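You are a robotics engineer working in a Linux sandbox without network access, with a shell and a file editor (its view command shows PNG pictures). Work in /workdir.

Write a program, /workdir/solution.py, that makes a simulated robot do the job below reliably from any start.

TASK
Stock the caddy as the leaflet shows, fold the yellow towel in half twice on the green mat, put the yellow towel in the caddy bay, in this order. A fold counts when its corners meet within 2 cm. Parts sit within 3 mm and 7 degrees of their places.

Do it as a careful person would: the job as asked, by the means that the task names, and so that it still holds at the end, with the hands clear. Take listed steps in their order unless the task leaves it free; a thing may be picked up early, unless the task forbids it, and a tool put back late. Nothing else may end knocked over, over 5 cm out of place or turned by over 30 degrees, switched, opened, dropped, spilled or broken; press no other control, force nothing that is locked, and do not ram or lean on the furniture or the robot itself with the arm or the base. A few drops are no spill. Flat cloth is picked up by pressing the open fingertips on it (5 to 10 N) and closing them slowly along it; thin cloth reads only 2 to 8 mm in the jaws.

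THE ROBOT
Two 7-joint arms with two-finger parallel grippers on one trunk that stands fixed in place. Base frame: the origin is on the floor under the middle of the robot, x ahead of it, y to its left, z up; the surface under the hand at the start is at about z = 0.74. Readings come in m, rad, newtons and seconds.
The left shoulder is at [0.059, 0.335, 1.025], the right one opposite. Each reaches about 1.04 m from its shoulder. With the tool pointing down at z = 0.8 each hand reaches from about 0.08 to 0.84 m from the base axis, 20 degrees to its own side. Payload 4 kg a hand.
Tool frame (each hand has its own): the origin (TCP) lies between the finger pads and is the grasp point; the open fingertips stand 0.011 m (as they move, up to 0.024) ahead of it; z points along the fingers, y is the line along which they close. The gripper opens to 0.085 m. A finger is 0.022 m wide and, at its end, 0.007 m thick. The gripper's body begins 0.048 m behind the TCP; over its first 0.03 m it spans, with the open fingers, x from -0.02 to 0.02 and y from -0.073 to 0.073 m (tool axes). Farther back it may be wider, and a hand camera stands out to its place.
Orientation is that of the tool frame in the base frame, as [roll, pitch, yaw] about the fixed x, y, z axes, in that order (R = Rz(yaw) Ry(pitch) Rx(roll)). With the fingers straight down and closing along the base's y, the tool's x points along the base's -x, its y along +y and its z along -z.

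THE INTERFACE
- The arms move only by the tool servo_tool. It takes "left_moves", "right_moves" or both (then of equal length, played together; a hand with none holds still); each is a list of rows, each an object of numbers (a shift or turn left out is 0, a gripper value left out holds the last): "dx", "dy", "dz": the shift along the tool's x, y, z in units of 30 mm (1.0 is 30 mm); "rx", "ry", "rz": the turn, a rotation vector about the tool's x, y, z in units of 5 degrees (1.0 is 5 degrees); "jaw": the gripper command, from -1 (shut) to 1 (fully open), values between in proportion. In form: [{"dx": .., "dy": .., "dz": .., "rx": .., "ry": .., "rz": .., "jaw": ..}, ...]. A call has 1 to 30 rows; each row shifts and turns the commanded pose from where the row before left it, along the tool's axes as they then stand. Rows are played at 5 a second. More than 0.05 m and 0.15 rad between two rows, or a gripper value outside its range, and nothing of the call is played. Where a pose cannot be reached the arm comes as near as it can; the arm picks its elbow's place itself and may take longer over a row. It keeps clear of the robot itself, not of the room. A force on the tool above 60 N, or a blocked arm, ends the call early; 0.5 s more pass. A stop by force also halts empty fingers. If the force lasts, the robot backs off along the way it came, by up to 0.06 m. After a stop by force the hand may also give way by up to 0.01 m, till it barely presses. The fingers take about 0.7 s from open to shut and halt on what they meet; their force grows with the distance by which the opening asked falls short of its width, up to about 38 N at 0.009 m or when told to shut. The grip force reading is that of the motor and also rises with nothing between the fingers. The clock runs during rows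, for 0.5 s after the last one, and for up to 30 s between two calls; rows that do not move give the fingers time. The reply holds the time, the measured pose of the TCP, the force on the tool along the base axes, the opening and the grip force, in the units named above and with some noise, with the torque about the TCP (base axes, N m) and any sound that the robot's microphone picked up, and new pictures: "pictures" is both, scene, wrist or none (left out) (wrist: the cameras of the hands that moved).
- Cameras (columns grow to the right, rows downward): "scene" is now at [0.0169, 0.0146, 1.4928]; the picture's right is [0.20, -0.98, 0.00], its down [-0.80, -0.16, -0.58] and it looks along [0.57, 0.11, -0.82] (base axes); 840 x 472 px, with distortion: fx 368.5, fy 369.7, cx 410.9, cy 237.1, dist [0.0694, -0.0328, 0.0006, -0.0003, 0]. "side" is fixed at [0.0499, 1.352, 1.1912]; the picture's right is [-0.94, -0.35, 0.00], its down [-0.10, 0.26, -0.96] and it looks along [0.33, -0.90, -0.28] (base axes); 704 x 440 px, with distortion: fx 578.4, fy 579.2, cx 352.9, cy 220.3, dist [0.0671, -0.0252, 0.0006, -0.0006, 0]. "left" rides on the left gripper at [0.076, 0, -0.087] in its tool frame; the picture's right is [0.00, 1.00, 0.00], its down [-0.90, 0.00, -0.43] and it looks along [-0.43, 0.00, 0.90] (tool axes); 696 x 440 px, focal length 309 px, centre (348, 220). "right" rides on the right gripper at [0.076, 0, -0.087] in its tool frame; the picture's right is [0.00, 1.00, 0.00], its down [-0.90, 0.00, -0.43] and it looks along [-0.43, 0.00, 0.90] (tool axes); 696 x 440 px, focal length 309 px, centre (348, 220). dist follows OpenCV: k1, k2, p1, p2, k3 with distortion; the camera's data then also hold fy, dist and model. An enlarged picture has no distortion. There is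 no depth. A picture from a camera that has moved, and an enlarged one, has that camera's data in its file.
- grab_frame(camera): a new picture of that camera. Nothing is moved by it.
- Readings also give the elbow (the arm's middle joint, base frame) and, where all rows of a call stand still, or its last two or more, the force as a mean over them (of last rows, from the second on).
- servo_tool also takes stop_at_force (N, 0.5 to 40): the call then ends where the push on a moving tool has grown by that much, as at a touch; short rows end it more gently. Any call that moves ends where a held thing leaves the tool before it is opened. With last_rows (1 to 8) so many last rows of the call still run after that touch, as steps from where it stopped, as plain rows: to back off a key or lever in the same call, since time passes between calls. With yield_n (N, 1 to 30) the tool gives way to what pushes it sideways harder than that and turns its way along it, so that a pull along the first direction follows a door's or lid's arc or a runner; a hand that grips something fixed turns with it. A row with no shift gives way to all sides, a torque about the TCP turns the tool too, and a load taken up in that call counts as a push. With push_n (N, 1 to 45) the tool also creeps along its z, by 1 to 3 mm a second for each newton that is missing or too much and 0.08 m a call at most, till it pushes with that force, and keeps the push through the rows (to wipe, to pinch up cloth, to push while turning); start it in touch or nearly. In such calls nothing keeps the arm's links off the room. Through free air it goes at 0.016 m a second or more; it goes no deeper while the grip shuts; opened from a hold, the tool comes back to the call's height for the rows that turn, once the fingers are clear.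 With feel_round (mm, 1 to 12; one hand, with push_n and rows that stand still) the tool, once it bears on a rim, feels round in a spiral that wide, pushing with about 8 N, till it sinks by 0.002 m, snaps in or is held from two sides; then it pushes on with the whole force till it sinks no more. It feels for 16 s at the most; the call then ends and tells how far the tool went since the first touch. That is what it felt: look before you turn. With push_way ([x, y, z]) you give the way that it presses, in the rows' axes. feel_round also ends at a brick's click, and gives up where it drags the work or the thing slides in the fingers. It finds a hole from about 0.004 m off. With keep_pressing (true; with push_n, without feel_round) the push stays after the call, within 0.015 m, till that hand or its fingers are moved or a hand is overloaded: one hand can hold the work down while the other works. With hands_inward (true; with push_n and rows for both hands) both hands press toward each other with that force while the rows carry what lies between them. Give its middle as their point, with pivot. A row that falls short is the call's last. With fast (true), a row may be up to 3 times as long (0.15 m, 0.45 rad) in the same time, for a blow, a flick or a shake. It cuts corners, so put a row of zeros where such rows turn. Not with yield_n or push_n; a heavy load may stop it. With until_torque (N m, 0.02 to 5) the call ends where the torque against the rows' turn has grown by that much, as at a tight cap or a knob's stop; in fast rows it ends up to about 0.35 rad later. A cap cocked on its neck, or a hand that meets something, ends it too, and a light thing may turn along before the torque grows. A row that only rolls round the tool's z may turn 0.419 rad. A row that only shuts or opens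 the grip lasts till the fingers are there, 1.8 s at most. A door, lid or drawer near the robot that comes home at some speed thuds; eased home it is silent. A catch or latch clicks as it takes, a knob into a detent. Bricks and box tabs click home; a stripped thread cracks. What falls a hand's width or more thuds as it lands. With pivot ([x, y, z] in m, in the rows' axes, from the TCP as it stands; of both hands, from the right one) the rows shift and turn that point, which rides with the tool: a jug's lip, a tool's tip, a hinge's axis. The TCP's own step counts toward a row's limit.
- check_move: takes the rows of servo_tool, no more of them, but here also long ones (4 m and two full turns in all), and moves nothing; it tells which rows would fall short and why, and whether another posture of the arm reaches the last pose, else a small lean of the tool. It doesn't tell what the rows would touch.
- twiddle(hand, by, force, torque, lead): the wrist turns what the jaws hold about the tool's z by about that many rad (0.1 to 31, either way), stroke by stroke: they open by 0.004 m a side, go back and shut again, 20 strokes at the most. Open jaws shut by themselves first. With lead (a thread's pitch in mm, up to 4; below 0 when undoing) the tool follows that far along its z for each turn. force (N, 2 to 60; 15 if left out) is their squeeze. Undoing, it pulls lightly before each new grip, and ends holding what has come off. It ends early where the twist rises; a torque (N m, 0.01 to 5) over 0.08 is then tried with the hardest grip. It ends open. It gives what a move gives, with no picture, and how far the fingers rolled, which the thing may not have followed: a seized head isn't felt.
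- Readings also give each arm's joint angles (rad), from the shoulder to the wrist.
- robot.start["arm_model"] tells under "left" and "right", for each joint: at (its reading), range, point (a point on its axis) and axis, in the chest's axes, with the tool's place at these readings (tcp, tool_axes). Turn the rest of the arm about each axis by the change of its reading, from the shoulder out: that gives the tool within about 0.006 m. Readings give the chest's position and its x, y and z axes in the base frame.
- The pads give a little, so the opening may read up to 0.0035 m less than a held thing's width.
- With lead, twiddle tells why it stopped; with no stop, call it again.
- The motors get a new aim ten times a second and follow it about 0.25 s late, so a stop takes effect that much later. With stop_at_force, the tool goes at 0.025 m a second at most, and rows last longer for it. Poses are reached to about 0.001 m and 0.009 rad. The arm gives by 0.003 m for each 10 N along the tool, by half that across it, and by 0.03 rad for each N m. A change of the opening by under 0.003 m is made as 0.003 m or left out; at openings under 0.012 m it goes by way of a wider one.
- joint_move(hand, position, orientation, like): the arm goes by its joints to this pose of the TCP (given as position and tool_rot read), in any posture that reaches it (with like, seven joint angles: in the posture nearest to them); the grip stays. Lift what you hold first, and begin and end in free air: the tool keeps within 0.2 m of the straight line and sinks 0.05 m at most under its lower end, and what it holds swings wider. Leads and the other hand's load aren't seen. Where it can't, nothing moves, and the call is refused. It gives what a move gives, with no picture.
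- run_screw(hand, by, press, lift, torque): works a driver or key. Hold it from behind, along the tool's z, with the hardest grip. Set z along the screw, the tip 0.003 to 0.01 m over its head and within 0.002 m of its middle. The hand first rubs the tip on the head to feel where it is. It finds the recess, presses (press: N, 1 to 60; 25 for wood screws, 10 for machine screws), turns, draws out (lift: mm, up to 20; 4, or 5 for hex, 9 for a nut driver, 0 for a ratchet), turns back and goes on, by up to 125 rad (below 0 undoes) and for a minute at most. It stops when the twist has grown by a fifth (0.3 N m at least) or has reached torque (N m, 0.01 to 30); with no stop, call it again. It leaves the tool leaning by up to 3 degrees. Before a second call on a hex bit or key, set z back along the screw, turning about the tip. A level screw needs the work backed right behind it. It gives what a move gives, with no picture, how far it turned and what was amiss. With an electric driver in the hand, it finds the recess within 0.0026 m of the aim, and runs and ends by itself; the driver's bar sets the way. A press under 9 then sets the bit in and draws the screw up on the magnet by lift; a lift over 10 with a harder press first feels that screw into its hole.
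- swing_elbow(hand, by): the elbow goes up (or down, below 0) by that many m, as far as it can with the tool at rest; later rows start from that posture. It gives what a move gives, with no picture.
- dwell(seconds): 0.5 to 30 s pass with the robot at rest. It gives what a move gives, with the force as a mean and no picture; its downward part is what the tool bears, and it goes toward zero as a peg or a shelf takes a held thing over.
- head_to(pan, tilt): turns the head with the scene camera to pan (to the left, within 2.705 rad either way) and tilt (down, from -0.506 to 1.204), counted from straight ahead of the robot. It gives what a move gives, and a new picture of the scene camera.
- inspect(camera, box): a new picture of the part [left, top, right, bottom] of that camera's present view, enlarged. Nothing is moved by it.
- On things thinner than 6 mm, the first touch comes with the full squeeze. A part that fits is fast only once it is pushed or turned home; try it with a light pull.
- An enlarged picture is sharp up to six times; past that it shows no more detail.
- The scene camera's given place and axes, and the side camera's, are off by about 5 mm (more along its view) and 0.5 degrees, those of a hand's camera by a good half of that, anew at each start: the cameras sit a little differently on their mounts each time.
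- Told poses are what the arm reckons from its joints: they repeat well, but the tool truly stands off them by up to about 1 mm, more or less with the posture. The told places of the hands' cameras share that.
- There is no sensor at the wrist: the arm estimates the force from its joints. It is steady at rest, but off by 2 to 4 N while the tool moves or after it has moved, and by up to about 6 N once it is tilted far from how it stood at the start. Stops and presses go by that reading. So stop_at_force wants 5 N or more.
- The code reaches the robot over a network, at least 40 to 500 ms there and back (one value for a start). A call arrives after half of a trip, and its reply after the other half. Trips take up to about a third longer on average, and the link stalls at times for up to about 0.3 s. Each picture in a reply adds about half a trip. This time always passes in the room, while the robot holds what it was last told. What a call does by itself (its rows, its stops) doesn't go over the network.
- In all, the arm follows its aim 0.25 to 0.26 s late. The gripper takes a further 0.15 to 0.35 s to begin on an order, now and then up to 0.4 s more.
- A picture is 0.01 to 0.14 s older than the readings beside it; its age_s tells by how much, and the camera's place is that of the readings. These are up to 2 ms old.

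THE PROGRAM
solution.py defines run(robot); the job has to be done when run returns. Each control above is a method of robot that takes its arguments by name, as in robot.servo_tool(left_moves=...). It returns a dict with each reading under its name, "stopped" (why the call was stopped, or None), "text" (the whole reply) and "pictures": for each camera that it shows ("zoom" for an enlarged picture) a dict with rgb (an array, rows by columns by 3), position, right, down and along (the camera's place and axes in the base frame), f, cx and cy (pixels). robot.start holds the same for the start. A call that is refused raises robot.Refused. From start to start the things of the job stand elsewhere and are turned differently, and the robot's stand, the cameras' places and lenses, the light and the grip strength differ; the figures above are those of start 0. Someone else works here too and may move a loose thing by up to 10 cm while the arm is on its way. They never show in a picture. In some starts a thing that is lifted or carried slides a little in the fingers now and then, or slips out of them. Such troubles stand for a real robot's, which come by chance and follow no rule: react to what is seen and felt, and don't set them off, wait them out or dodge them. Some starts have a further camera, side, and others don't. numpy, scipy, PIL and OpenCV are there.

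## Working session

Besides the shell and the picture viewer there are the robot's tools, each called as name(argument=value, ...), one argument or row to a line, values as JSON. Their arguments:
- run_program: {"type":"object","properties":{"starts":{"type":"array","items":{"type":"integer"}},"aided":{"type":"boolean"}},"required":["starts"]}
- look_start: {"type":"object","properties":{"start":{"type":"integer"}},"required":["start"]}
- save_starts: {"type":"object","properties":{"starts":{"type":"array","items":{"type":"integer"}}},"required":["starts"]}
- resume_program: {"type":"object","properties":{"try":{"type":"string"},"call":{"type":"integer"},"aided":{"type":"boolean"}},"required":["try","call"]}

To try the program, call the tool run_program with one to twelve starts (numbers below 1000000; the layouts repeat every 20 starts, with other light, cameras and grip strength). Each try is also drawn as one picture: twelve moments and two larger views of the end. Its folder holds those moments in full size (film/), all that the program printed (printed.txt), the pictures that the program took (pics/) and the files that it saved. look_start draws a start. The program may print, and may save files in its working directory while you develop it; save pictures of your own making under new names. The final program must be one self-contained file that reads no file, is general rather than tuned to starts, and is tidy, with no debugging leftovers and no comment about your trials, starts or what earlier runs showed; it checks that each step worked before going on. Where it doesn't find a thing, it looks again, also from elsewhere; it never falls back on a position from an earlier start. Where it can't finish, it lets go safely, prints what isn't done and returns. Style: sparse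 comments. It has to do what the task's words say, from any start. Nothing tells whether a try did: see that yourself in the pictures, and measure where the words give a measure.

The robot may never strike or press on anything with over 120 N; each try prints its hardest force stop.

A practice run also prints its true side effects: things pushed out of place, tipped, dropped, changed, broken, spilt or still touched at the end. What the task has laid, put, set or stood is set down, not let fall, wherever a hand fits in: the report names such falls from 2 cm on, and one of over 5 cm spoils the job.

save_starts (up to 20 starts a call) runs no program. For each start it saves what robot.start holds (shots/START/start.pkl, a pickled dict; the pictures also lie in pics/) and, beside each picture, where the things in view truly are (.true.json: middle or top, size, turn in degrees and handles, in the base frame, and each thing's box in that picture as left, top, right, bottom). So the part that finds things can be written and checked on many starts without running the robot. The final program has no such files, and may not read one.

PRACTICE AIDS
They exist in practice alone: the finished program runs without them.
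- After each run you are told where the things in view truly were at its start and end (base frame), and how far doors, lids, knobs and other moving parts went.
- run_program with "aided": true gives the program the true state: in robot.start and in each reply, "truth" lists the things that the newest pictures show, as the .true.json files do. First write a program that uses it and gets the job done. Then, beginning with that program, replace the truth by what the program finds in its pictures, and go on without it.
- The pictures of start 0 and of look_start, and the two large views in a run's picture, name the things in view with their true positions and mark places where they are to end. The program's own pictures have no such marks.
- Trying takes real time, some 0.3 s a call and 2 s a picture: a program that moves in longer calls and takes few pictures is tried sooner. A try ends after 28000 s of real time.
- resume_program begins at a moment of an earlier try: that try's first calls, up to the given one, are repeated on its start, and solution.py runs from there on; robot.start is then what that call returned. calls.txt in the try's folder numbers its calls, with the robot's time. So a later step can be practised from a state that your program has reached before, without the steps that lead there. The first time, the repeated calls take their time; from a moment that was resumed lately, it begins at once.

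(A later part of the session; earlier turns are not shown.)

```bash
cd /workdir && cat src/base.py
```

```text
import copy
import functools
import itertools

import cv2
import numpy as np
from scipy import ndimage
from scipy.optimize import least_squares
from scipy.spatial.transform import Rotation as Rot

HANDS = ("left", "right")
DOWN = np.diag([-1.0, 1.0, -1.0])
MAX_OPEN = 0.085
UP = np.array([0.0, 0.0, 1.0])
SHOULDER = {"left": np.array([0.059, 0.335, 1.025]), "right": np.array([0.059, -0.335, 1.025])}
ROLL_SIGN = {"left": -1, "right": 1}
UPPER_ARM, FOREARM, WRIST_TO_TCP = 0.421, 0.314, 0.31


def unit(v):
    v = np.asarray(v, float)
    return v / (np.linalg.norm(v) + 1e-12)


def norm(v):
    return float(np.linalg.norm(v))


def wrap(a):
    return (a + np.pi) % (2 * np.pi) - np.pi


def heading(a):
    return np.array([np.cos(a), np.sin(a)])


def bearing(v):
    return float(np.arctan2(v[1], v[0]))


def at(xy, z):
    return np.array([xy[0], xy[1], z], float)


def turn(axis, angle):
    return Rot.from_rotvec(unit(axis) * angle).as_matrix()


def down(yaw, lean=(0.0, 0.0)):
    """Fingers down, leaning toward the level vector lean by its length; at yaw 0 the camera is on the robot's side."""
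    return Rot.from_rotvec([lean[1], -lean[0], 0.0]).as_matrix() @ turn(UP, yaw) @ DOWN


def yaw_lean(R):
    lean = unit(R[:2, 2]) * np.arccos(np.clip(-R[2, 2], -1, 1))
    upright = Rot.from_rotvec([lean[1], -lean[0], 0.0]).as_matrix().T @ R
    return float(np.arctan2(-upright[0, 1], upright[1, 1])), lean


def outward(hand, p):
    return bearing(np.asarray(p)[:2] - SHOULDER[hand][:2])


def elbow_and_wrist(hand, p, R):
    wrist = p - WRIST_TO_TCP * R[:, 2]
    v = wrist - SHOULDER[hand]
    d = norm(v)
    slope = np.arcsin(v[2] / d) + np.arccos(np.clip((d * d + UPPER_ARM ** 2 - FOREARM ** 2) / (2 * d * UPPER_ARM), -1, 1))
    return SHOULDER[hand] + UPPER_ARM * at(unit(v[:2]) * np.cos(slope), np.sin(slope)), wrist


def in_reach(hand, p, R, margin=0.03):
    elbow, wrist = elbow_and_wrist(hand, p, R)
    return 0.27 < norm(wrist - SHOULDER[hand]) < UPPER_ARM + FOREARM - margin and unit(wrist - elbow) @ R[:, 2] > np.cos(1.9)


def arm_balls(hand, p, R):
    elbow, wrist = elbow_and_wrist(hand, p, R)
    return np.c_[np.r_[np.linspace(SHOULDER[hand], elbow, 6), np.linspace(elbow, wrist, 5)], np.linspace(0.1, 0.06, 11)]


def reaching(hand, p, yaw, lean=(0.0, 0.0)):
    """This orientation, leaning outward or inward by as much as it takes to reach p."""
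    for extra in sorted(np.arange(-1.2, 1.2, 0.04), key=abs):
        R = down(yaw, np.asarray(lean) + extra * heading(outward(hand, p)))
        if in_reach(hand, np.asarray(p, float), R):
            return R
    return down(yaw, lean)


def tip(w):
    """How far the fingertips stand ahead of the TCP at this opening."""
    return 0.011 + 0.055 * (np.sqrt(1 - ((w / 2 - 0.005) / 0.057) ** 2) - 0.753)


def hand_balls(p, R, w):
    """Fingers, gripper, cameras and wrist as rows of centre and radius; the fingers come first."""
    balls = [(0, s * (w / 2 + 0.004), z, 0.012) for z in (0.005, -0.012) for s in (-1, 1)]
    for s in (-1, 1):
        balls += [(0, s * (w / 2 + 0.008), -0.03, 0.017), (0, s * (w / 4 + 0.034), -0.06, 0.02), (0.055, s * 0.028, -0.152, 0.025)]
    balls += [(0, 0, -0.09, 0.04), (0, 0, -0.13, 0.042), (0, 0, -0.18, 0.042), (0, 0, -0.24, 0.055), (0, 0, -0.31, 0.07)]
    balls = np.array(balls + [(0.076, 0, -0.1, 0.02)])
    return np.c_[p + balls[:, :3] @ R.T, balls[:, 3]]


def gap_to_posts(balls, posts):
    """The least distance to upright cylinders given as rows of x, y, radius, top."""
    if not len(posts):
        return 1.0
    posts = np.asarray(posts, float)
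    aside = np.linalg.norm(balls[:, None, :2] - posts[:, :2], axis=-1) - posts[:, 2]
    above = balls[:, None, 2] - posts[:, 3]
    return float((np.hypot(np.maximum(aside, 0), np.maximum(above, 0)) - balls[:, None, 3]).min())


def gap_between(a, b):
    return float((np.linalg.norm(a[:, None, :3] - b[:, :3], axis=-1) - a[:, None, 3] - b[:, 3]).min())


def roll(hand, p, yaw):
    """The last joint's turn from its natural place; its stops lie near half a turn either way."""
    return wrap(yaw - outward(hand, p) - np.pi)


def unwound(hand, p, R):
    """A pose as position, yaw and lean, with the yaw counted so that the last joint never has to pass its stop."""
    yaw, lean = yaw_lean(R)
    return np.r_[p, outward(hand, p) + (yaw - outward(hand, p)) % (2 * np.pi), lean]


def eye_pose(hand, target, yaw, distance, ahead=0.03):
    """A pose within reach from which the hand's camera has the target in view."""
    for lean in sorted(np.arange(-0.8, 1.2, 0.04), key=abs):
        R = down(yaw, lean * heading(outward(hand, target)))
        p = target - R @ [ahead, 0, distance]
        if in_reach(hand, p, R):
            break
    return p, R


class View:
    """A picture with its camera."""

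    def __init__(self, pic):
        self.rgb = np.ascontiguousarray(pic["rgb"])
        self.pos = np.array(pic["position"], float)
        u, _, vt = np.linalg.svd(np.array([pic["right"], pic["down"], pic["along"]], float).T)
        self.R = u @ vt
        self.K = np.array([[pic["f"], 0, pic["cx"]], [0, pic.get("fy", pic["f"]), pic["cy"]], [0, 0, 1]], float)
        self.dist = np.array(pic.get("dist", np.zeros(5)), float)

    def corrected(self, error):
        view = copy.copy(self)
        view.pos, view.R = self.pos + self.R @ error[:3], self.R @ Rot.from_rotvec(error[3:]).as_matrix()
        return view

    def project(self, points):
        c = (np.asarray(points, float) - self.pos) @ self.R
        z = np.maximum(c[..., 2], 1e-3)
        x, y = c[..., 0] / z, c[..., 1] / z
        if self.dist.any():
            k1, k2, p1, p2, k3 = self.dist
            r2 = x * x + y * y
            q = np.minimum(r2, 2.5)
            s = 1 + q * (k1 + q * (k2 + q * k3))
            x, y = x * s + 2 * p1 * x * y + p2 * (r2 + 2 * x * x), y * s + p1 * (r2 + 2 * y * y) + 2 * p2 * x * y
        return np.stack([self.K[0, 0] * x + self.K[0, 2], self.K[1, 1] * y + self.K[1, 2]], -1)

    def rays(self, pixels):
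        px = np.asarray(pixels, float)
        n = cv2.undistortPoints(px.reshape(-1, 1, 2), self.K, self.dist).reshape(-1, 2)
        d = np.c_[n, np.ones(len(n))] @ self.R.T
        return (d / np.linalg.norm(d, axis=1, keepdims=True)).reshape(px.shape[:-1] + (3,))

    def on_level(self, pixels, z):
        d = self.rays(pixels)
        return self.pos + d * ((z - self.pos[2]) / d[..., 2:3])

    def sample(self, points, image=None):
        px = self.project(points).astype(np.float32)
        return cv2.remap(self.rgb if image is None else image, px[..., 0], px[..., 1], cv2.INTER_LINEAR)


class Body:
    """The robot with its last readings."""

    def __init__(self, robot):
        self.robot = robot
        self.state = {}
        self.note(robot.start)
        self.jaw = {h: 2 * min(self.width(h), MAX_OPEN) / MAX_OPEN - 1 for h in HANDS}

    def note(self, reply):
        self.state.update(reply)
        return reply

    def pos(self, hand):
        return np.array(self.state[hand + "_position"], float)

    def rot(self, hand):
        return Rot.from_euler("xyz", self.state[hand + "_tool_rot"]).as_matrix()

    def width(self, hand):
        return self.state[hand + "_gripper_width"]

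    def force(self, hand):
        return np.array(self.state[hand + "_force"], float)

    def joints(self, hand):
        return np.array(self.state[hand + "_joint angles"], float)

    def leaning(self, hand, p):
        """The pose at p with the hand turned as it is, as far as that is in reach."""
        return p, reaching(hand, p, *yaw_lean(self.rot(hand)))

    def rows(self, paths, speed=0.2, spin=0.7):
        """Rows through each hand's waypoints (position, orientation, opening); None keeps a value."""
        now = {}
        for h in paths:
            yaw, lean = yaw_lean(self.rot(h))
            by_joint = np.pi + ROLL_SIGN[h] * self.joints(h)[6] + outward(h, self.pos(h))
            now[h] = np.r_[self.pos(h), by_joint + wrap(yaw - by_joint), lean, self.jaw[h]]
        out = {h: [] for h in paths}
        for points in zip(*paths.values()):
            goal, n = {}, 1.0
            for h, point in zip(paths, points):
                p, R, w = (tuple(point) + (None, None))[:3]
                g = goal[h] = now[h].copy()
                if p is not None:
                    g[:3] = p
                if R is not None:
                    g[:6] = unwound(h, g[:3], R)
                if w is not None:
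                    g[6] = np.clip(2 * w / MAX_OPEN - 1, -1, 1)
                d = g - now[h]
                n = max(n, 5 * norm(d[:3]) / speed, 5 * (abs(d[3]) + norm(d[4:6])) / spin)
            for h in paths:
                line = np.linspace(now[h], goal[h], int(np.ceil(n - 1e-6)) + 1)
                for a, b in zip(line, line[1:]):
                    Ra, Rb = down(a[3], a[4:6]), down(b[3], b[4:6])
                    step = np.r_[Ra.T @ (b - a)[:3] / 0.03, Rot.from_matrix(Ra.T @ Rb).as_rotvec(degrees=True) / 5, b[6]]
                    out[h].append(dict(zip(("dx", "dy", "dz", "rx", "ry", "rz", "jaw"), map(float, step))))
            now = goal
        return out

    def play(self, rows, pictures=None, **options):
        n = len(next(iter(rows.values())))
        for i in range(0, n, 30):
            call = {h + "_moves": r[i:i + 30] for h, r in rows.items()}
            if pictures and i + 30 >= n:
                call["pictures"] = pictures
            reply = self.note(self.robot.servo_tool(**call, **options))
            for h, r in rows.items():
                self.jaw[h] = r[i:i + 30][-1]["jaw"]
            if reply["stopped"]:
                break
        return reply

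    def go(self, paths, speed=0.2, spin=0.7, **options):
        return self.play(self.rows(paths, speed, spin), **options)

    def move(self, hand, p=None, R=None, w=None, **options):
        return self.go({hand: [(p, R, w)]}, **options)
```

```bash
cd /workdir && cat exp/dbg.py exp/s4.py exp/r2.py exp/res2.py mk4.sh mk2.sh
```

```text
def log(*a):
    import re
    with open("log.txt", "a") as f:
        print(re.sub(r"np.float64\(([^)]*)\)", r"\1", " ".join(map(str, a))).split("; the commanded")[0], file=f)


def thing(b, name):
    for t in b.state.get("truth", []):
        if t["name"] == name:
            return t


def towel(b):
    return thing(b, "yellow towel")


def mm(v):
    return np.round(np.asarray(v, float) * 1000).astype(int).tolist()


def show(b, tag="", hands=HANDS):
    s = b.state
    log(tag, "t", s["clock"], (s.get("stopped") or "")[:70])
    for h in hands:
        y, l = yaw_lean(b.rot(h))
        log("   ", h, mm(s[h + "_position"]), "yaw %.0f lean %.0f" % (np.degrees(y), np.degrees(norm(l))), "F", s[h + "_force"], "w", s[h + "_gripper_width"], "g", s[h + "_grasp_force"])
    t = towel(b)
    if t:
        log("    towel", mm(t["own_corners"]), t["lies_open"], t["top_z"])


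def snap(b, name, reply, cam):
    cv2.imwrite(name + ".jpg", reply["pictures"][cam]["rgb"][:, :, ::-1])


STARTS = {0: [0.508, 0.193, 1.005], 1: [0.45, 0.095, 1.029], 2: [0.453, 0.084, 1.061], 3: [0.452, 0.084, 1.046], 4: [0.527, 0.132, 0.983], 5: [0.376, 0.025, 1.019], 6: [0.446, 0.108, 1.071], 7: [0.416, 0.197, 1.076], 8: [0.447, 0.108, 1.051], 9: [0.376, 0.011, 0.992], 10: [0.437, 0.143, 1.067], 11: [0.449, 0.097, 1.047], 12: [0.454, 0.074, 1.091], 13: [0.52, 0.159, 1.017], 14: [0.455, 0.068, 1.055], 15: [0.451, 0.093, 1.083], 16: [0.514, 0.176, 1.03], 17: [0.505, 0.2, 1.036], 18: [0.375, 0.033, 1.035], 19: [0.449, 0.097, 1.035]}


def which(robot):
    return min(STARTS, key=lambda k: norm(np.subtract(STARTS[k], robot.start["left_position"])))


def drawing(name, v, c, marks=()):
    im = v.sample(c.plan.points)[:, :, ::-1].copy()
    for p in marks:
        cv2.circle(im, tuple(map(int, c.plan.cell(p))), 5, (255, 0, 0), 2)
    im = im[::-1, ::-1].copy()
    n = c.plan.n - 1
    for i, q in c.tips():
        p = (n - c.plan.cell(c.rim[i])).astype(int)
        cv2.circle(im, tuple(map(int, p)), 3, (0, 0, 255), 1)
        cv2.putText(im, '%d' % (q * 100), (int(p[0]) + 4, int(p[1])), 0, 0.45, (255, 255, 255), 1)
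    im = im[50:-50, 50:-50].copy()
    cv2.putText(im, '%.2f' % (c.area / .09), (320, 16), 0, 0.6, (255, 255, 255), 2)
    cv2.imwrite(name + ".jpg", im)


_note = Body.note


def note(self, reply):
    for line in reply.get("text", "").split("\n"):
        if not line.startswith(("clock", "left_", "right_", "chest", "head", "left joints", "right joints", "taken")) and "times; it has" not in line and "stops so far" not in line and line:
            log("      >", reply.get("clock"), line[:260])
    return _note(self, reply)


Body.note = note


def report(b):
    ts = b.state.get("truth", [])
    c = thing(b, "tractor caddy")
    if c:
        pose = np.r_[c["centre"][:2], np.radians(c["yaw"] + 90)]
        for t in ts:
            if "foot_top_z" in t and t is not c:
                d = local(pose, np.array(t["centre"][:2])) - HOLES[:, :2]
                i = np.argmin(np.linalg.norm(d, axis=1))
                log("TRUE", t["name"][:12], i, mm(d[i]), t["foot_top_z"][0], t["tilt"], t["yaw"] if "spark" in t["name"] else "")


ROUNDS = 40


def nearest_corner(b, p):
    t = towel(b)
    if not t:
        return None
    d = np.array(t["own_corners"])[:, :len(p)] - p
    i = int(np.argmin(np.linalg.norm(d, axis=1)))
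    return i, mm(d[i])


def hanging(b):
    b.note(b.robot.grab_frame(camera="scene"))
    t = towel(b)
    if t:
        log("   hanging", mm(np.array(t["own_corners"]) - [0, 0, MAT]))


def aims(b, grips):
    t = towel(b)
    if t:
        c = np.array(t["own_corners"])[:, :2]
        log("   aims", {h: [(mm((p - g.xy - g.w / 2 * g.closing) @ g.closing), mm((p - g.xy) @ left_of(g.closing))) for p in c] for h, g in grips.items()}, [(round(g.yaw, 2), g.side) for g in grips.values()])


def gaps(b, tag, way, side, fresh=False):
    if fresh:
        b.note(b.robot.grab_frame(camera="scene"))
    t = towel(b)
    if not t:
        return log("   gaps", tag, "no truth")
    c = np.array(t["own_corners"])
    d = np.linalg.norm(c[:, None] - c, axis=-1)
    q = np.c_[c[:, :2] @ way, c[:, :2] @ side, c[:, 2] - MAT]
    if d.max() < 0.1:
        o = np.argsort(q[:, 2])
        log("   gaps", tag, "max", mm(d.max()), [(int(i), mm(q[i] - q[o[0]] * [1, 1, 0])) for i in o])
    else:
        pairs = min((((0, 1), (2, 3)), ((0, 3), (1, 2))), key=lambda p: d[p[0]] + d[p[1]])
        pairs = [sorted(p, key=lambda i: q[i, 2]) for p in sorted(pairs, key=lambda p: -q[p[0], 1])]
        log("   gaps", tag, [((int(i), int(j)), mm(q[j] - q[i])) for i, j in pairs])


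def zoom(b, h, name, box=(98, 60, 598, 380)):
    r = b.note(b.robot.inspect(camera=h, box=list(box)))
    cv2.imwrite(name + ".jpg", r["pictures"]["zoom"]["rgb"][:, :, ::-1])


def corner_zoom(b, cloth, name=None, way=(1, 1)):
    import pickle
    px = b.view.project(at(cloth.farthest(unit(way)) - 0.025 * np.array(way), MAT + 0.005))
    x, y = int(np.clip(px[0], 60, 630)), int(np.clip(px[1], 40, 400))
    r = b.note(b.robot.inspect(camera="left", box=[x - 58, y - 37, x + 58, y + 37]))
    v = View(r["pictures"]["zoom"]).corrected(b.mount["left"])
    name = name or "cz%02d" % b.round
    pickle.dump((r["pictures"]["zoom"], b.mount["left"], towel(b) and towel(b)["own_corners"]), open(name + ".pkl", "wb"))
    cv2.imwrite(name + ".jpg", v.rgb[:, :, ::-1])


def true_gap(b, folds):
    c = np.array(towel(b)["own_corners"])[:, :2]
    d = np.linalg.norm(c[:, None] - c, axis=-1)
    return d.max() if folds == 2 else min(max(d[0, 1], d[2, 3]), max(d[0, 3], d[1, 2]))


def state(b, tag, cloth=None):
    """Per true corner: where it is, how far it is drawn in from the outline's ideal corner, and its height."""
    cloth = cloth or b.survey_towel()
    t = towel(b)
    quad, (short, stray) = cloth.quad(), cloth.flaws()
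    out = []
    for k in np.argsort([wrap(bearing(q - cloth.centre)) for q in quad]):
        q = quad[k]
        name = "nf"[int(q[0] > cloth.centre[0])] + "rl"[int(q[1] > cloth.centre[1])]
        if t:
            c = np.array(t["own_corners"])
            i = np.argmin(np.linalg.norm(c[:, :2] - q, axis=1))
            out.append("%s%d r%d z%d s%d" % (name, i, mm(norm(c[i, :2] - q)), mm(c[i, 2] - MAT), mm(min(short[k], 1))))
    log("  *", tag, "%.2f" % (cloth.area / AREA), mm(cloth.box()), "stray", mm(stray), " | ".join(out))
    return cloth


def corner_pics(b, tag, cloth):
    ims = []
    for q in sorted(cloth.quad(), key=lambda q: wrap(bearing(q - cloth.centre))):
        px = b.view.project(at(q + 0.02 * unit(cloth.centre - q), MAT))
        x, y = int(np.clip(px[0], 60, 630)), int(np.clip(px[1], 40, 400))
        ims.append(cv2.resize(b.robot.inspect(camera="left", box=[x - 58, y - 37, x + 58, y + 37])["pictures"]["zoom"]["rgb"][:, :, ::-1], (420, 268), interpolation=cv2.INTER_AREA))
    cv2.imwrite(tag + ".jpg", np.hstack(ims))


LIMIT = 520


def progress(b, cloth):
    short, stray = cloth.flaws()
    t = towel(b) or {"lies_open": None, "own_corners": [0]}
    log("===", b.round, b.state["clock"], "folds", b.folds, "area %.2f" % (cloth.area / AREA), "box", mm(cloth.box()), "short", mm(np.minimum(short, 1)), "stray", mm(stray), t["lies_open"], mm(t["own_corners"]))
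    drawing("it%02d" % b.round, b.view, cloth)
    if cloth.area > 0.9 * AREA:
        state(b, "", cloth)
    if b.folds:
        gaps(b, "now", Y, X)
    return b.round and b.state["clock"] > LIMIT + 80 * b.folds


def layer_picture(b, view, whole, top):
    a = view.sample(whole.plan.points)[:, :, ::-1].copy()
    for c, colour in ((whole, (0, 0, 255)), (top, (255, 0, 0))):
        if c and c.found:
            for p in c.rim:
                cv2.circle(a, tuple(map(int, whole.plan.cell(p))), 1, colour, -1)
    b.shots = getattr(b, "shots", 0) + 1
    cv2.imwrite("ly%02d_%02d.jpg" % (b.round, b.shots), a[::-1, ::-1])


def run(robot):
    b = resumed(robot)
    global LIMIT
    LIMIT = robot.start["clock"] + 10
    b.fold()


def run(robot):
    b = Folder(robot)
    view = View(robot.start["pictures"]["scene"])
    b.find_caddy()
    guess = b.caddy
    for h in HANDS:
        b.calibrate(h)
    b.mat = find_mat(view)[0] + (b.caddy - guess)[:2]
    log("cal", [b.mount[h].round(5).tolist() for h in HANDS], b.caddy.round(4).tolist(), b.mat.round(4).tolist())
    b.stocked = list(range(8))
    try:
        b.fold()
    except Unfinished as e:
        log("UNFINISHED", e)
    gaps(b, "end", X, Y, True)


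def resumed(robot):
    b = Folder(robot)
    key = min(POINTS, key=lambda k: abs(POINTS[k][0] - robot.start["clock"]))
    m, c, mat = POINTS[key][1]
    b.key = key
    b.mount, b.caddy, b.mat = {h: np.array(x) for h, x in zip(HANDS, m)}, np.array(c), np.array(mat)
    log("cal", m, c, mat)
    log("from", key)
    b.stocked = list(range(8))
    b.dice, b.let_go_at, b.round, b.laid, b.ironed, b.flips = np.random.default_rng(0), [], 0, X, [], 0
    for h in HANDS:
        if b.width(h) < 0.012:
            b.jaw[h] = -1.0
    return b


def status(b, folds):
    cloth = b.survey_towel()
    short, stray = cloth.flaws()
    t = towel(b)
    log("===", b.round, b.state["clock"], "folds", folds, "area %.2f" % (cloth.area / AREA), "box", mm(cloth.box()), "short", mm(np.minimum(short, 1)), "stray", mm(stray), t["lies_open"], mm(t["own_corners"]))
    drawing("it%02d" % b.round, b.view, cloth)
    b.round += 1
    return cloth


def bay_picture(b):
    bay = at(placed(b.caddy, BAY), FLOOR)
    b.park("right")
    b.fly("left", *eye_pose("left", bay, outward("left", bay) + np.pi, 0.2, 0.0), MAX_OPEN)
    cv2.imwrite("it99.jpg", b.look("left").sample(Plan(bay, 0.19, 0.001, 0.75).points)[::-1, ::-1, ::-1])
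    gaps(b, "end", X, Y)
#!/bin/sh
# mk4.sh exp.py "dict"
{ echo; echo; echo "POINTS = $(cat exp/points.json)"; echo "V = dict($2)"; cat exp/res2.py "$1"; } > tmp/_x.py && ./mk2.sh tmp/_x.py
cd /workdir; ./mk.sh src/base.py src/see.py src/caddy.py src/parts.py src/cloth.py src/shop.py src/towel.py exp/dbg.py "$@"
```

```bash
cd /workdir && ls runs | sed 's/_start.*//' | sort | uniq -c | tail -16 | tr '\n' ' '; echo; for r in 070 071 072 073 074 075 076 077; do for d in runs/${r}_start*; do [ -f $d/log.txt ] && grep -E "gaps fold2" $d/log.txt | sed "s|^|$(basename $d)|" | cut -c1-170; done; done; grep -n "^MAT\|^FLOOR\|^BAY" src/*.py
```

```text
      1 064      12 065       1 066       1 067       1 068      12 069       1 070       1 071       1 072       1 073       1 074       1 075      12 076       1 077      12 078       1 079 
070_start7   gaps fold2 max 84 [(0, [0, 0, 1]), (3, [82, 18, 1]), (1, [5, -9, 7]), (2, [16, -8, 16])]
071_start7   gaps fold2 max 23 [(3, [0, 0, 13]), (0, [-14, 9, 22]), (1, [-16, -3, 28]), (2, [-11, -10, 31])]
073_start5   gaps fold2 [((0, 1), [-5, -7, 2]), ((2, 3), [1, -6, 1])]
075_start7   gaps fold2 max 17 [(3, [0, 0, 4]), (0, [-5, 2, 6]), (1, [-1, 4, 12]), (2, [-2, -9, 18])]
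076_start11   gaps fold2 max 30 [(0, [0, 0, 1]), (1, [-4, -28, 1]), (3, [7, -2, 11]), (2, [1, -23, 12])]
076_start11   gaps fold2 max 32 [(1, [0, 0, 9]), (3, [13, 21, 9]), (0, [3, 0, 11]), (2, [3, 31, 15])]
076_start12   gaps fold2 max 19 [(1, [0, 0, 9]), (3, [-3, 15, 20]), (2, [0, 1, 24]), (0, [2, 3, 27])]
076_start13   gaps fold2 max 42 [(0, [0, 0, 1]), (2, [-31, -15, 1]), (3, [-23, -35, 5]), (1, [-2, -1, 9])]
076_start14   gaps fold2 max 35 [(0, [0, 0, 1]), (3, [-1, 27, 1]), (2, [0, 29, 9]), (1, [6, -2, 19])]
076_start16   gaps fold2 max 29 [(1, [0, 0, 4]), (3, [1, 7, 19]), (0, [4, -5, 21]), (2, [8, 2, 32])]
076_start18   gaps fold2 max 37 [(0, [0, 0, 2]), (1, [4, 6, 3]), (2, [9, -26, 5]), (3, [16, -29, 7])]
076_start19   gaps fold2 max 33 [(2, [0, 0, 1]), (0, [-26, -11, 3]), (1, [-14, -12, 5]), (3, [3, 5, 5])]
076_start8   gaps fold2 max 37 [(1, [0, 0, 1]), (2, [-3, 29, 2]), (3, [-2, 27, 3]), (0, [-4, -7, 8])]
076_start9   gaps fold2 max 27 [(3, [0, 0, 1]), (0, [4, -4, 2]), (1, [14, -22, 8]), (2, [6, -9, 20])]
077_start7   gaps fold2 max 14 [(3, [0, 0, 4]), (0, [-7, -1, 6]), (1, [-3, 0, 11]), (2, [-4, -1, 17])]
src/caddy.py:7:BAY, BLOCK_MIDDLE = np.array([-0.056, 0.0]), np.array([0.096, 0.0])
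src/caddy.py:8:BAY_HALF, CADDY_HALF = np.array([0.098, 0.107]), np.array([0.158, 0.111])
src/cloth.py:3:MAT_HALF = np.array([0.22, 0.21])
```

```bash
cd /workdir && cat src/cloth.py; sed -n 1,110p src/shop.py
```

```text
MAT_HALF = np.array([0.22, 0.21])
SIDES = np.array([0.298, 0.326])
AREA = 0.295 * 0.32


def left_of(v):
    return np.array([-v[1], v[0]])


def find_mat(view):
    """The middle of the green mat, and how well it matches."""
    plan = Plan((0.55, 0.2), 0.55, 0.004, MAT)
    rg, _, light = chroma(view.sample(plan.points), 0.6)
    green = np.clip((0.1 - rg) / 0.08, 0, 1) * (light > 15)
    offset = np.abs(Plan((0, 0), 0.26, plan.step, 0).points[..., :2]) - MAT_HALF
    inner, outer = ((offset.max(-1) // 0.03 == k).astype(np.float32) for k in (-1, 0))
    score = cv2.filter2D(green, -1, inner / inner.sum() - outer / outer.sum(), borderType=cv2.BORDER_CONSTANT)
    return plan.points.reshape(-1, 3)[score.argmax(), :2], float(score.max())


def mat_colour(view, mat, like=None):
    """The mat's colour in this picture; like is its colour in a picture that showed all of it."""
    rg, gb, light = chroma(view.sample(Plan(mat, 0.19, 0.004, MAT).points), 0.5)
    seen = np.stack([rg, gb], -1)[light > 15]
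    green = seen[seen[:, 0] < np.percentile(seen[:, 0], 10) + 0.06] if like is None else seen[(np.abs(seen - like) < (0.13, 0.25)).all(1)]
    return np.median(green, 0) if like is None or len(green) > 100 else like


def yellow(view, plan, mat, green):
    rgb = view.sample(plan.points)
    rg, gb, _ = chroma(rgb)
    rg, gb = rg - green[0], gb - green[1]
    on_mat = (np.abs(plan.points[..., :2] - mat) < MAT_HALF - 0.015).all(-1)
    mask = (gb > 0.42) & (rg > 0.12) & (rg < 0.65) | on_mat & (rg > 0.18) & (gb > 0.15)
    # The towel's shadow has its hue too, but little of its glow.
    glow = cv2.GaussianBlur(rgb[..., 0].astype(np.float32) - rgb[..., 2], (0, 0), 1.0)
    mask &= glow > 0.25 * np.median(glow[mask]) if mask.any() else False
    return ndimage.binary_fill_holes(largest(closed(opened(mask, 2), 2)))


def seams(rgb):
    """How strongly a thin line or a sharp step shows at each pixel."""
    light = np.log(rgb[..., :2].astype(np.float32).mean(-1) + 8)
    grid, best = np.mgrid[-14:15, -14:15].T, 0
    for angle in np.arange(16) * np.pi / 16:
        u, v = grid @ heading(angle) / 7, grid @ left_of(heading(angle)) / 1.4
        bell = np.exp(-(u * u + v * v) / 2)
        line, step = (cv2.filter2D(light, -1, k / np.abs(k).sum()) for k in (bell * (v * v - np.average(v * v, weights=bell)), bell * v))
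        best = np.maximum(best, np.hypot(1.3 * line, 0.7 * step))
    return best


def top_layer(view, cloth):
    """The largest part of the cloth that no edge of a layer crosses."""
    strength = view.sample(cloth.plan.points, seams(view.rgb))
    strength /= np.median(strength[cloth.depth > min(0.004, cloth.depth.max() / 2)])
    labels, _ = ndimage.label(strength > 2)
    free = cloth.mask & ~np.isin(labels, labels[strength > 3.5])
    return Cloth(grown(largest(grown(free, -10)), 15), cloth.plan)


class Cloth:
    """The outline of a mask on a level plan, anticlockwise in steps of 2 mm."""

    def __init__(self, mask, plan):
        self.mask, self.plan = mask, plan
        self.area = self.mask.sum() * plan.step ** 2
        self.found = self.area > 0.0006
        if not self.found:
            return
        self.depth = ndimage.distance_transform_edt(self.mask) * plan.step
        rim = ndimage.gaussian_filter1d(plan.xy(outline(self.mask)), 1.5, axis=0, mode="wrap")
        if np.sum(rim[:, 0] * np.roll(rim[:, 1], -1) - rim[:, 1] * np.roll(rim[:, 0], -1)) < 0:
            rim = rim[::-1]
        run = np.r_[0, np.cumsum(np.linalg.norm(np.diff(rim, axis=0), axis=1))]
        self.rim = np.c_[tuple(np.interp(np.arange(0, run[-1], 0.002), run, c) for c in rim.T)]
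        self.centre = plan.points[self.mask][:, :2].mean(0)

    def inside(self, xy):
        c = self.plan.cell(xy)
        return ndimage.map_coordinates(self.depth, [c[..., 1], c[..., 0]], order=1)

    def bend(self, k):
        """The left turn of the outline at each point, between chords of k points."""
        a, b = self.rim - np.roll(self.rim, k, 0), np.roll(self.rim, -k, 0) - self.rim
        return np.arctan2(a[:, 0] * b[:, 1] - a[:, 1] * b[:, 0], (a * b).sum(1))

    def tips(self):
        """Points that stick out: index on the outline, and how much each is like a free corner."""
        near, mid, far = self.bend(6), self.bend(14), self.bend(30)
        both = near + mid
        peaks = np.flatnonzero((both == ndimage.maximum_filter1d(both, 21, mode="wrap")) & (both > 0.7))
        odd = ((near - 1.4) ** 2 + (mid - 1.5) ** 2 + (far - 1.55) ** 2) / 0.35 ** 2
        return [(i, float(np.exp(-odd[i] / 2))) for i in peaks]

    def inward(self, i):
        n = len(self.rim)
        return left_of(unit(self.rim[(i + 14) % n] - self.rim[i - 14]))

    def stray(self, i, j):
        """How far the outline from i on to j strays from a straight line."""
        part = np.roll(self.rim, -i, 0)[:(j - i) % len(self.rim) + 1]
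        return float(np.abs((part - part[0]) @ left_of(unit(part[-1] - part[0]))).max())

    def farthest(self, way, near=None, reach=1.0):
        """The point of the outline that lies farthest this way, within reach of near; None if there is none."""
        rim = self.rim[np.linalg.norm(self.rim - (self.centre if near is None else near), axis=1) < reach] if self.found else []
        return rim[np.argmax(rim @ way)] if len(rim) else None

    def edge_before(self, xy, inward):
        """Where a fingertip that slides inward through xy first meets the cloth."""
        along, aside = (self.rim - xy) @ inward, (self.rim - xy) @ left_of(inward)
        lane = (np.abs(aside) < 0.011) & (along > -0.04) & (along < 0.02)
        return xy + inward * (along[lane].min() if lane.any() else -0.008)

    def foothold(self, corner, closing, w):
        """The point nearest to the corner at which both fingertips rest on cloth."""
        grid = corner + np.mgrid[-0.07:0.07:0.002, -0.07:0.07:0.002].reshape(2, -1).T
        tips = np.array([s * (w / 2 + 0.003) * closing + t * left_of(closing) for s in (-1, 1) for t in (-0.007, 0.007)])
        lack = np.maximum(0.003 - self.inside(grid[:, None] + tips), 0).sum(1)
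        return grid[np.argmin(np.linalg.norm(grid - corner, axis=1) + 12 * lack)]

    def legs(self, i):
        """Where the straight stretches of the outline on both sides of point i end."""
        n = len(self.rim)
        reach = [max(k for k in range(5, min(155, n // 2), 5) if k == 5 or self.stray(*(i, (i + s * k) % n)[::s]) < 0.007) for s in (1, -1)]
        return (i + reach[0]) % n, (i - reach[1]) % n

    def quad(self):
        """The corners, anticlockwise, of the four straight lines along the middle parts of the outline's sides."""
        angle = np.radians(cv2.minAreaRect(self.rim.astype(np.float32))[2])
        ends = [np.argmax(self.rim @ heading(angle + np.pi / 4 + k * np.pi / 2)) for k in range(4)]
        lines = []
        for i, j in zip(np.roll(ends, 1), ends):
            n = max((j - i) % len(self.rim), 5)
            vx, vy, x, y = cv2.fitLine(np.roll(self.rim, -i, 0)[n // 8:n - n // 8].astype(np.float32), cv2.DIST_L1, 0, 1e-4, 1e-4).ravel()
            lines.append(np.cross((x, y, 1), (x + vx, y + vy, 1)))
        corners = np.cross(lines, np.roll(lines, -1, 0))
        return corners[:, :2] / (corners[:, 2:] + 1e-12)

    def flaws(self):
        """How far the outline stays short of each of these corners, and how far it strays from the lines at most."""
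        quad = self.quad()
        stray = max(abs(cv2.pointPolygonTest(quad.astype(np.float32), tuple(map(float, p)), True)) for p in self.rim)
        return np.linalg.norm(self.rim - quad[:, None], axis=-1).min(1), stray

    def reach(self, xy, way, lanes):
        """How far the cloth reaches this way from xy, as the median over lanes given by their shifts from xy."""
        found = []
        for shift in lanes:
            d = self.rim - xy - shift
            found += [(d @ way)[np.abs(d @ left_of(way)) < 0.002].max(initial=-1)]
        return float(np.median(found))

    def box(self):
        """The sides of the smallest rectangle round it, short one first."""
        return np.sort(cv2.minAreaRect(self.rim.astype(np.float32))[1])

    def frame(self, way):
        """The corners of the flat towel's rectangle that fits the outline best; where it could slide, it overhangs toward way."""
        base, half, best = np.radians(cv2.minAreaRect(self.rim.astype(np.float32))[2]), SIDES / 2 + 0.001, (-np.inf,)
        for angle in base + np.radians(np.add.outer((0, 90), np.arange(-10, 10.1, 0.5)).ravel()):
            axes = np.array([heading(angle), left_of(heading(angle))])
            q = self.rim @ axes.T
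            low, high = np.percentile(q, (5, 95), axis=0)
            for share in itertools.product((0, 0.5, 1), repeat=2):
                middle = low + half + np.array(share) * (high - low - 2 * half)
                off = (np.abs(q - middle) - half).max(1)
                score = np.mean(np.exp(-(off / 0.004) ** 2) - 30 * np.maximum(off - 0.003, 0)) + 0.1 * np.tanh((middle @ axes - self.centre) @ way / 0.008)
                if score > best[0]:
                    best = score, (middle + half * [(1, 1), (-1, 1), (-1, -1), (1, -1)]) @ axes
        return best[1]

    def lacks(self, way):
        """For each corner of that rectangle: how far the outline stays short of it, where, and in which direction."""
        nearest = [(corner, self.rim[np.linalg.norm(self.rim - corner, axis=1).argmin()]) for corner in self.frame(way)]
        return [(norm(corner - xy) * (self.inside(corner[None])[0] < 0.001), xy, unit(corner - xy)) for corner, xy in nearest]

    def lane(self, xy, out):
        """Where a stroke that runs out near xy crosses the outline, moved aside until it starts well within the cloth."""
        for shift in sorted(np.arange(-0.03, 0.031, 0.002), key=abs):
            start = xy + shift * left_of(out) - 0.04 * out
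            if self.inside(start - np.outer((0, 0.02), out)).min() > 0.016:
                return start + out * self.reach(start, out, np.outer(np.linspace(-0.004, 0.004, 3), left_of(out)))


class Unfinished(Exception):
    pass


class Bench(Body):
    """The robot at the table: where things stand, and moves that keep clear of them."""

    def __init__(self, robot):
        super().__init__(robot)
        self.mount = {h: np.zeros(6) for h in HANDS}
        self.caddy = None
        self.loose, self.stocked = [], []

    def look(self, hand):
        return View(self.note(self.robot.grab_frame(camera=hand))["pictures"][hand]).corrected(self.mount[hand])

    def hole(self, i):
        return placed(self.caddy, HOLES[i, :2])

    def posts(self):
        """What stands on the table, as upright cylinders; the strip behind the caddy is left to the leaflet."""
        parts = self.loose + [(LEAFLET[i], self.hole(i)) for i in self.stocked]
        walls = np.r_[np.linspace((-1, 1), (1, 1), 24), np.linspace((-1, -1), (1, -1), 24), np.linspace((-1, -1), (-1, 1), 18)] * (CADDY_HALF - 0.008)
        return np.array([(*xy, kind.radius, FLOOR + kind.height) for kind, xy in parts] + [(*xy, 0.008, 0.774) for xy in placed(self.caddy, walls)] +
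                        [(*placed(self.caddy, (0.27 + 0.27 * (z - TABLE), y)), 0.02, z) for y in np.arange(-0.3, 0.2, 0.02) for z in (0.8, 0.9, 1.005)])

    def route(self, hand, p, R, w, load=None):
        """Waypoints up, across and down to a pose, as low as the things on the table allow; load is the radius and the drop of a held part."""
        posts, ends = self.posts(), ((self.pos(hand), self.rot(hand)), (p, R))
        for z in np.arange(min(q[2] for q, _ in ends), 1.2, 0.015):
            tops = [(q, S) if z <= q[2] else (at(q, z), reaching(hand, at(q, z), *yaw_lean(S))) for q, S in ends]
            line = np.linspace(*(unwound(hand, *top) for top in tops), 24)[1:-1]
            balls = np.concatenate([hand_balls(q[:3], down(q[3], q[4:]), max(w, self.width(hand))) for q in line])
            if gap_to_posts(balls, posts) > 0.015 and (not load or gap_to_posts(np.c_[line[:, :2], line[:, 2] - load[1], np.zeros(len(line))], posts + [0, 0, load[0] + 0.01, 0]) > 0.015):
                break
        return [tops[0], (*tops[1], None if load else w), (p, R)]

    def fly(self, hand, p, R, w, speed=0.24):
        self.go({hand: self.route(hand, p, R, w)}, speed)
        return norm(self.pos(hand) - p) < 0.004

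    def park(self, hand):
        p = at(self.caddy[:2] + (-0.05, 0.42), 1.05) if hand == "left" else np.array([0.42, self.caddy[1] - 0.25, 1.05])
        self.fly(hand, p, reaching(hand, p, outward(hand, p) + np.pi), MAX_OPEN)

    def scene_views(self):
        """Pictures of the table from the head, turned more and more ways."""
        yield View(self.note(self.robot.grab_frame(camera="scene"))["pictures"]["scene"])
        aside = {h: at((0.35, 1.5 * SHOULDER[h][1]), 1.12) for h in HANDS}
        self.go({h: [self.leaning(h, at(self.pos(h), 1.12)), (p, reaching(h, p, outward(h, p) + np.pi))] for h, p in aside.items()})
        for pan in (0.0, -0.5, 0.5):
            yield View(self.note(self.robot.head_to(pan=pan, tilt=0.95))["pictures"]["scene"])

    def find_caddy(self):
        for view in self.scene_views():
            self.caddy, match = caddy_guess(view)
            if match > 0.7:
                return
        raise Unfinished("the caddy was not found")

    def calibrate(self, hand):
        """Looks at the caddy's empty holes from several sides, which places both the caddy and the hand's camera."""
        self.park(HANDS[hand == "left"])
        for attempt in range(3):
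            block, views = at(placed(self.caddy, BLOCK_MIDDLE), BLOCK), []
            for yaw, distance in ((-1.5, 0.13), (0, 0.2), (1.5, 0.13), (-0.7, 0.16), (0.7, 0.16))[:3 + 2 * attempt]:
                self.fly(hand, *eye_pose(hand, block, outward(hand, block) + np.pi + yaw, distance), MAX_OPEN)
                views.append(self.look(hand))
            fit = mount_error(views, self.caddy)
            if fit:
                self.mount[hand], self.caddy = fit
                return
            self.park(hand)
            self.find_caddy()
        raise Unfinished("the caddy's holes were not found")


class Stocker(Bench):
    """Moves the parts into the caddy with the right hand."""

    def parts_view(self):
        return PartsView(self.look("right"), placed(self.caddy, (0.04, -0.23)), self.width("right"))

    def survey_parts(self):
        wanted = [kind for i, kind in enumerate(LEAFLET) if i not in self.stocked]
        views = []
        for y in (-0.235, -0.17, -0.3):
            for x in (0.16, 0.02, -0.13):
                self.fly("right", *eye_pose("right", at(placed(self.caddy, (x, y)), 0.8), np.pi / 2, 0.31, 0.0), MAX_OPEN)
                views.append(self.parts_view())
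            self.loose = find_parts(views, wanted, placed(self.caddy, (0.03, -0.21)), self.caddy)
            if len(self.loose) == len(wanted):
                break
        plugs = [xy for kind, xy in self.loose if kind is PLUG]
        if len(plugs) == 2:
            self.rack_turn = bearing(plugs[0] - plugs[1])

    def plan_grip(self, i, xy):
        """The hand's orientation at the part and at its hole, such that both are in reach and clear of the other things."""
        kind, posts = LEAFLET[i], self.posts()

        def ways(p, w, lean, yaws):
            for yaw in yaws:
                R = down(yaw, -lean * heading(yaw))
                if abs(roll("right", p, yaw)) < 2.5 and in_reach("right", p, R, 0.02) and in_reach("right", p + 0.06 * UP, R, 0.01):
                    gap = min(gap_to_posts(hand_balls(p - s * R[:, 2], R, w), posts[(posts[:, 3] > 0.78)]) for s in (0, 0.03, 0.06))
                    yield 0.05 * abs(roll("right", p, yaw)) + 100 * max(0, 0.015 - gap), yaw, R
```

```bash
cd /workdir && awk '/def second_fold/,/def take_square/' towel_v078.py.bak | head -70; awk '/def pinch_both_layers/,/def drag/' towel_v073.py.bak | head -50; grep -n "MAT\b.*=\|FLOOR.*=" src/*.py | head -5
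```

```text
    def second_fold(self, cloth):
        """The left hand takes the bare strip of the lower layer, and the upper layer rides on it."""
        grips = self.line_grips(cloth.quad(), 0.0, (0.02, 0.011))
        self.hover(grips)
        self.centre_grip("left", grips["left"], 0.014)
        self.centre_grip("right", grips["right"], 0.013)
        poses = {h: grip.pose() for h, grip in grips.items()}
        self.go({h: [(p + 0.03 * UP, R), (p + 0.005 * UP,)] for h, (p, R) in poses.items()}, speed=0.08)
        self.drag({"left": -0.016 * left_of(grips["left"].closing), "right": np.zeros(2)})
        self.go({h: [(p + 0.05 * UP, R)] for h, (p, R) in poses.items()}, speed=0.1)
        zoom(self, "left", "zg%02d" % self.round)
        gaps(self, "pushed", -left_of(grips["left"].closing), grips["left"].closing)
        self.centre_grip("left", grips["left"], -0.002)
        aims(self, grips)
        self.pinch_line(grips)
        zoom(self, "left", "zh%02d" % self.round)
        self.depth = cloth.box()[1] / 2
        bar, drop = Bar(self), self.depth - 0.017
        end = np.array([placed(self.caddy, BAY)[0] - 0.004, self.mat[1] - 0.14])
        bar.go((bar.middle, drop + 0.03), speed=0.1)
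        hanging(self)
        snap(self, "hang%02d" % self.round, self.robot.grab_frame(camera="scene"), "scene")
        bar.go((np.array([end[0], bar.middle[1]]), drop + 0.03), angle=0.0, speed=0.1)
        # Tilted hands bend the layers less, so they slide less on each other.
        bar.lay(end, -Y, drop, 0.14, 0.013, 0.0, tilt=TILT, sink=0.035)
        self.slip_out(-Y)
        gaps(self, "fold2", -Y, X, True)

    def clamp(self, grips):
        """The inner fingertip holds the layers down while the outer one ploughs in under their edge."""
        self.go({h: [g.heeled(g.w, z) for z in (0.035, 0.01)] for h, g in grips.items()}, speed=0.1)
        paths = {}
        for h, g in grips.items():
            widths = np.linspace(g.w, 0.014, 6)
            paths[h] = [(*g.heeled(g.w, 0.01), g.w)] * 4 + [(*g.heeled(v, 0.01), w) for v, w in zip(widths, [*widths[1:], 0.014])]
        self.go(paths, push_n=5)
        steps = ((0, 0.5), (2, 1), (4, 1.5), (4, 1.5), (4, 2), (4, 2), (4, 6), (4, 12))
        self.go({h: [(self.pos(h) + at(k * g.closing, z) / 1000, None, 0.0) for k, z in steps] for h, g in grips.items()})
        self.check_hold(grips)

    def take_square(self, cloth):
    def pinch_both_layers(self, grips):
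        """The left hand gathers the bare strip of the lower layer, which lifts the upper one with it, and then takes that ridge farther in."""
        self.gather(grips)
        p, inward = self.pos("left"), at(-0.025 * left_of(grips["left"].closing), 0)
        self.go({"left": [(p + 0.005 * UP,), (p + 0.03 * UP, None, 0.034), (p + inward + 0.03 * UP,)]}, speed=0.08)
        zoom(self, "left", "zg%02d" % self.round)
        self.move("left", p + inward + 0.004 * UP, speed=0.06)
        self.go({h: [(self.pos(h) + z / 1000 * UP, None, 0.0) for z in (1, 1.5, 2, 2.5, 3, 3.5, 4, 4)] for h in HANDS})
        log("   pinched", [self.width(h) for h in grips])
        if self.width("left") < 0.0028 or not self.holds_cloth("right"):
            self.play({h: [{"jaw": 2 * w / MAX_OPEN - 1} for w in (0.012, 0.012, 0.012, 0.012, 0.02, 0.028, 0.036, 0.044, 0.044, 0.044)] for h in HANDS}, push_n=4)
            self.go({h: [(self.pos(h) + 0.04 * UP,)] for h in HANDS}, speed=0.1)
            raise Lost

    def slip_out(self, way):
        """The upper finger of each tilted hand lifts off the fold, and the lower one is drawn out from under it."""
        paths = {}
        for h in HANDS:
            p, upper = self.pos(h), self.rot(h)[:, 1] * np.sign(self.rot(h)[2, 1])
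            paths[h] = [(p + 0.004 * upper, None, 0.012), (p + 0.007 * upper, None, 0.018), (None,), (None,), (p + 0.007 * upper + at(0.02 * way, 0.002),), (p + at(0.03 * way, 0.05),)]
        self.go(paths, speed=0.06)
        self.rise(HANDS)

    def second_fold(self, cloth):
        grips = self.line_grips(cloth.quad(), 0.0, (0.02, 0.011))
        self.hover(grips)
        self.centre_grip("left", grips["left"], np.clip(self.strip - 0.003, 0.005, 0.009) - 0.011)
        self.centre_grip("right", grips["right"], 0.011)
        aims(self, grips)
        self.pinch_both_layers(grips)
        self.depth = cloth.box()[1] / 2
        bar, drop = Bar(self), self.depth - 0.017
        end = np.array([placed(self.caddy, BAY)[0] - 0.004, self.mat[1] - 0.14])
        bar.go((bar.middle, drop + 0.03), speed=0.1)
        hanging(self)
        bar.go((np.array([end[0], bar.middle[1]]), drop + 0.03), angle=0.0, speed=0.1)
        # Tilted hands bend the layers less, so they slide less on each other.
        bar.lay(end, -Y, drop, 0.14, 0.013, 0.0, tilt=TILT, sink=0.035)
        self.slip_out(-Y)
        gaps(self, "fold2", -Y, X, True)

    def clamp(self, grips):
        """The inner fingertip holds the layers down while the outer one ploughs in under their edge."""
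        self.go({h: [g.heeled(g.w, z) for z in (0.035, 0.01)] for h, g in grips.items()}, speed=0.1)
        paths = {}
        for h, g in grips.items():
            widths = np.linspace(g.w, 0.014, 6)
            paths[h] = [(*g.heeled(g.w, 0.01), g.w)] * 4 + [(*g.heeled(v, 0.01), w) for v, w in zip(widths, [*widths[1:], 0.014])]
        self.go(paths, push_n=5)
        steps = ((0, 0.5), (2, 1), (4, 1.5), (4, 1.5), (4, 2), (4, 2), (4, 6), (4, 12))
src/caddy.py:3:TABLE, MAT, FLOOR, BLOCK = 0.74, 0.742, 0.744, 0.770
src/shop.py:176:            self.move("right", at(self.hole(i), FLOOR - 0.002 + kind.grip), speed=0.025, stop_at_force=7)
```

```bash
cd /workdir && head -40 exp/p1.py; echo ......; head -50 exp/q2.py; echo ......; head -40 exp/s1.py; ls runs | grep -E "^0(4|5)" | tr '\n' ' '
```

```text
_open = Spreader.open_pleats


def open_pleats(self, *a):
    hanging(self)
    for h in HANDS:
        zoom(self, h, "o%d%sa" % (self.round, h[0]), (198, 170, 498, 360))
    _open(self, *a)
    hanging(self)


Spreader.open_pleats = open_pleats


def run(robot):
    b = resumed(robot)
    for b.round in range(3):
        cloth = b.survey_towel()
        short, stray = cloth.flaws()
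        log("===", b.round, "area %.2f" % (cloth.area / AREA), "box", mm(cloth.box()), "short", mm(short), "stray", mm(stray), towel(b)["lies_open"], mm(C(b)))
        zoom(b, "left", "s%d" % b.round, (148, 30, 548, 330))
        if b.round == 2:
            break
        grips, way, taut = b.choose_pair(cloth)
        drawing("it%02d" % b.round, b.view, cloth, [g.xy + g.w / 2 * g.closing for g in grips.values()])
        b.spread(grips, way, taut)
......


def regrip(b, cloth, far, diagonal):
    quad = sorted(cloth.quad(), key=lambda q: q[0])
    ends = sorted(quad[2:] if far else quad[:2], key=lambda q: -q[1])
    way = -X if far else X
    ways = []
    for h, q in zip(HANDS, ends):
        i = np.argmax(cloth.rim @ unit(q - cloth.centre))
        ways.append(tip_grips(cloth, i, cloth.inward(i) if diagonal else way, 0.3, False, h, b.posts()))
    grips, cost = best_pair(*ways)
    log("grips", cost, [(round(bearing(g.closing), 2), g.side) for g in grips.values()])
    b.spread(grips, way, True)


def combed(b, cloth, tilts):
    quad = sorted(cloth.quad(), key=lambda q: wrap(bearing(q - cloth.centre)))
    for q, tilt in zip(quad, tilts):
        b.comb([(q, unit(q - cloth.centre))], tilt)
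    b.rise(["left"])


def run(robot):
    b = resumed(robot)
    cloth = state(b, "start")
    combed(b, cloth, (0.3, 0.3, 0.3, 0.3))
    cloth = state(b, "combed")
    for n, (far, diagonal) in enumerate(((0, 1), (0, 1), (1, 1))):
        try:
            regrip(b, cloth, far, diagonal)
        except Lost:
            log("lost")
            b.recover()
        cloth = state(b, "laid %d %d" % (far, diagonal))
        corner_pics(b, "c%d0" % n, cloth)
        combed(b, cloth, (0.3, 0.3, 0.3, 0.3))
        cloth = state(b, "combed")
        corner_pics(b, "c%d1" % n, cloth)
        log(b.state["clock"])
......


def run(robot):
    b = resumed(robot)
    cloth = status(b, 0)
    state(b, "", cloth)
    b.first_fold(b.line_grips(cloth.quad(), SKEW, (0.021, 0.021)))
    cloth = status(b, 1)
    b.second_fold(b.line_grips(cloth.quad(), 0.0, (0.02, 0.011)), cloth.box()[1])
    cloth = status(b, 2)
    corner_zoom(b, cloth)
    b.carry(cloth)
    bay_picture(b)
040_start0 040_start1 040_start10 040_start11 040_start2 040_start3 040_start4 040_start5 040_start6 040_start7 040_start8 040_start9 041_start2 042_start2 043_start2 044_start2 045_start2 046_start7 047_start8 048_start8 049_start8 050_start8 051_start8 052_start8 053_start8 054_start8 055_start0 055_start1 055_start10 055_start11 055_start2 055_start3 055_start4 055_start5 055_start6 055_start7 055_start8 055_start9 056_start6 057_start6 058_start6 059_start6 
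```

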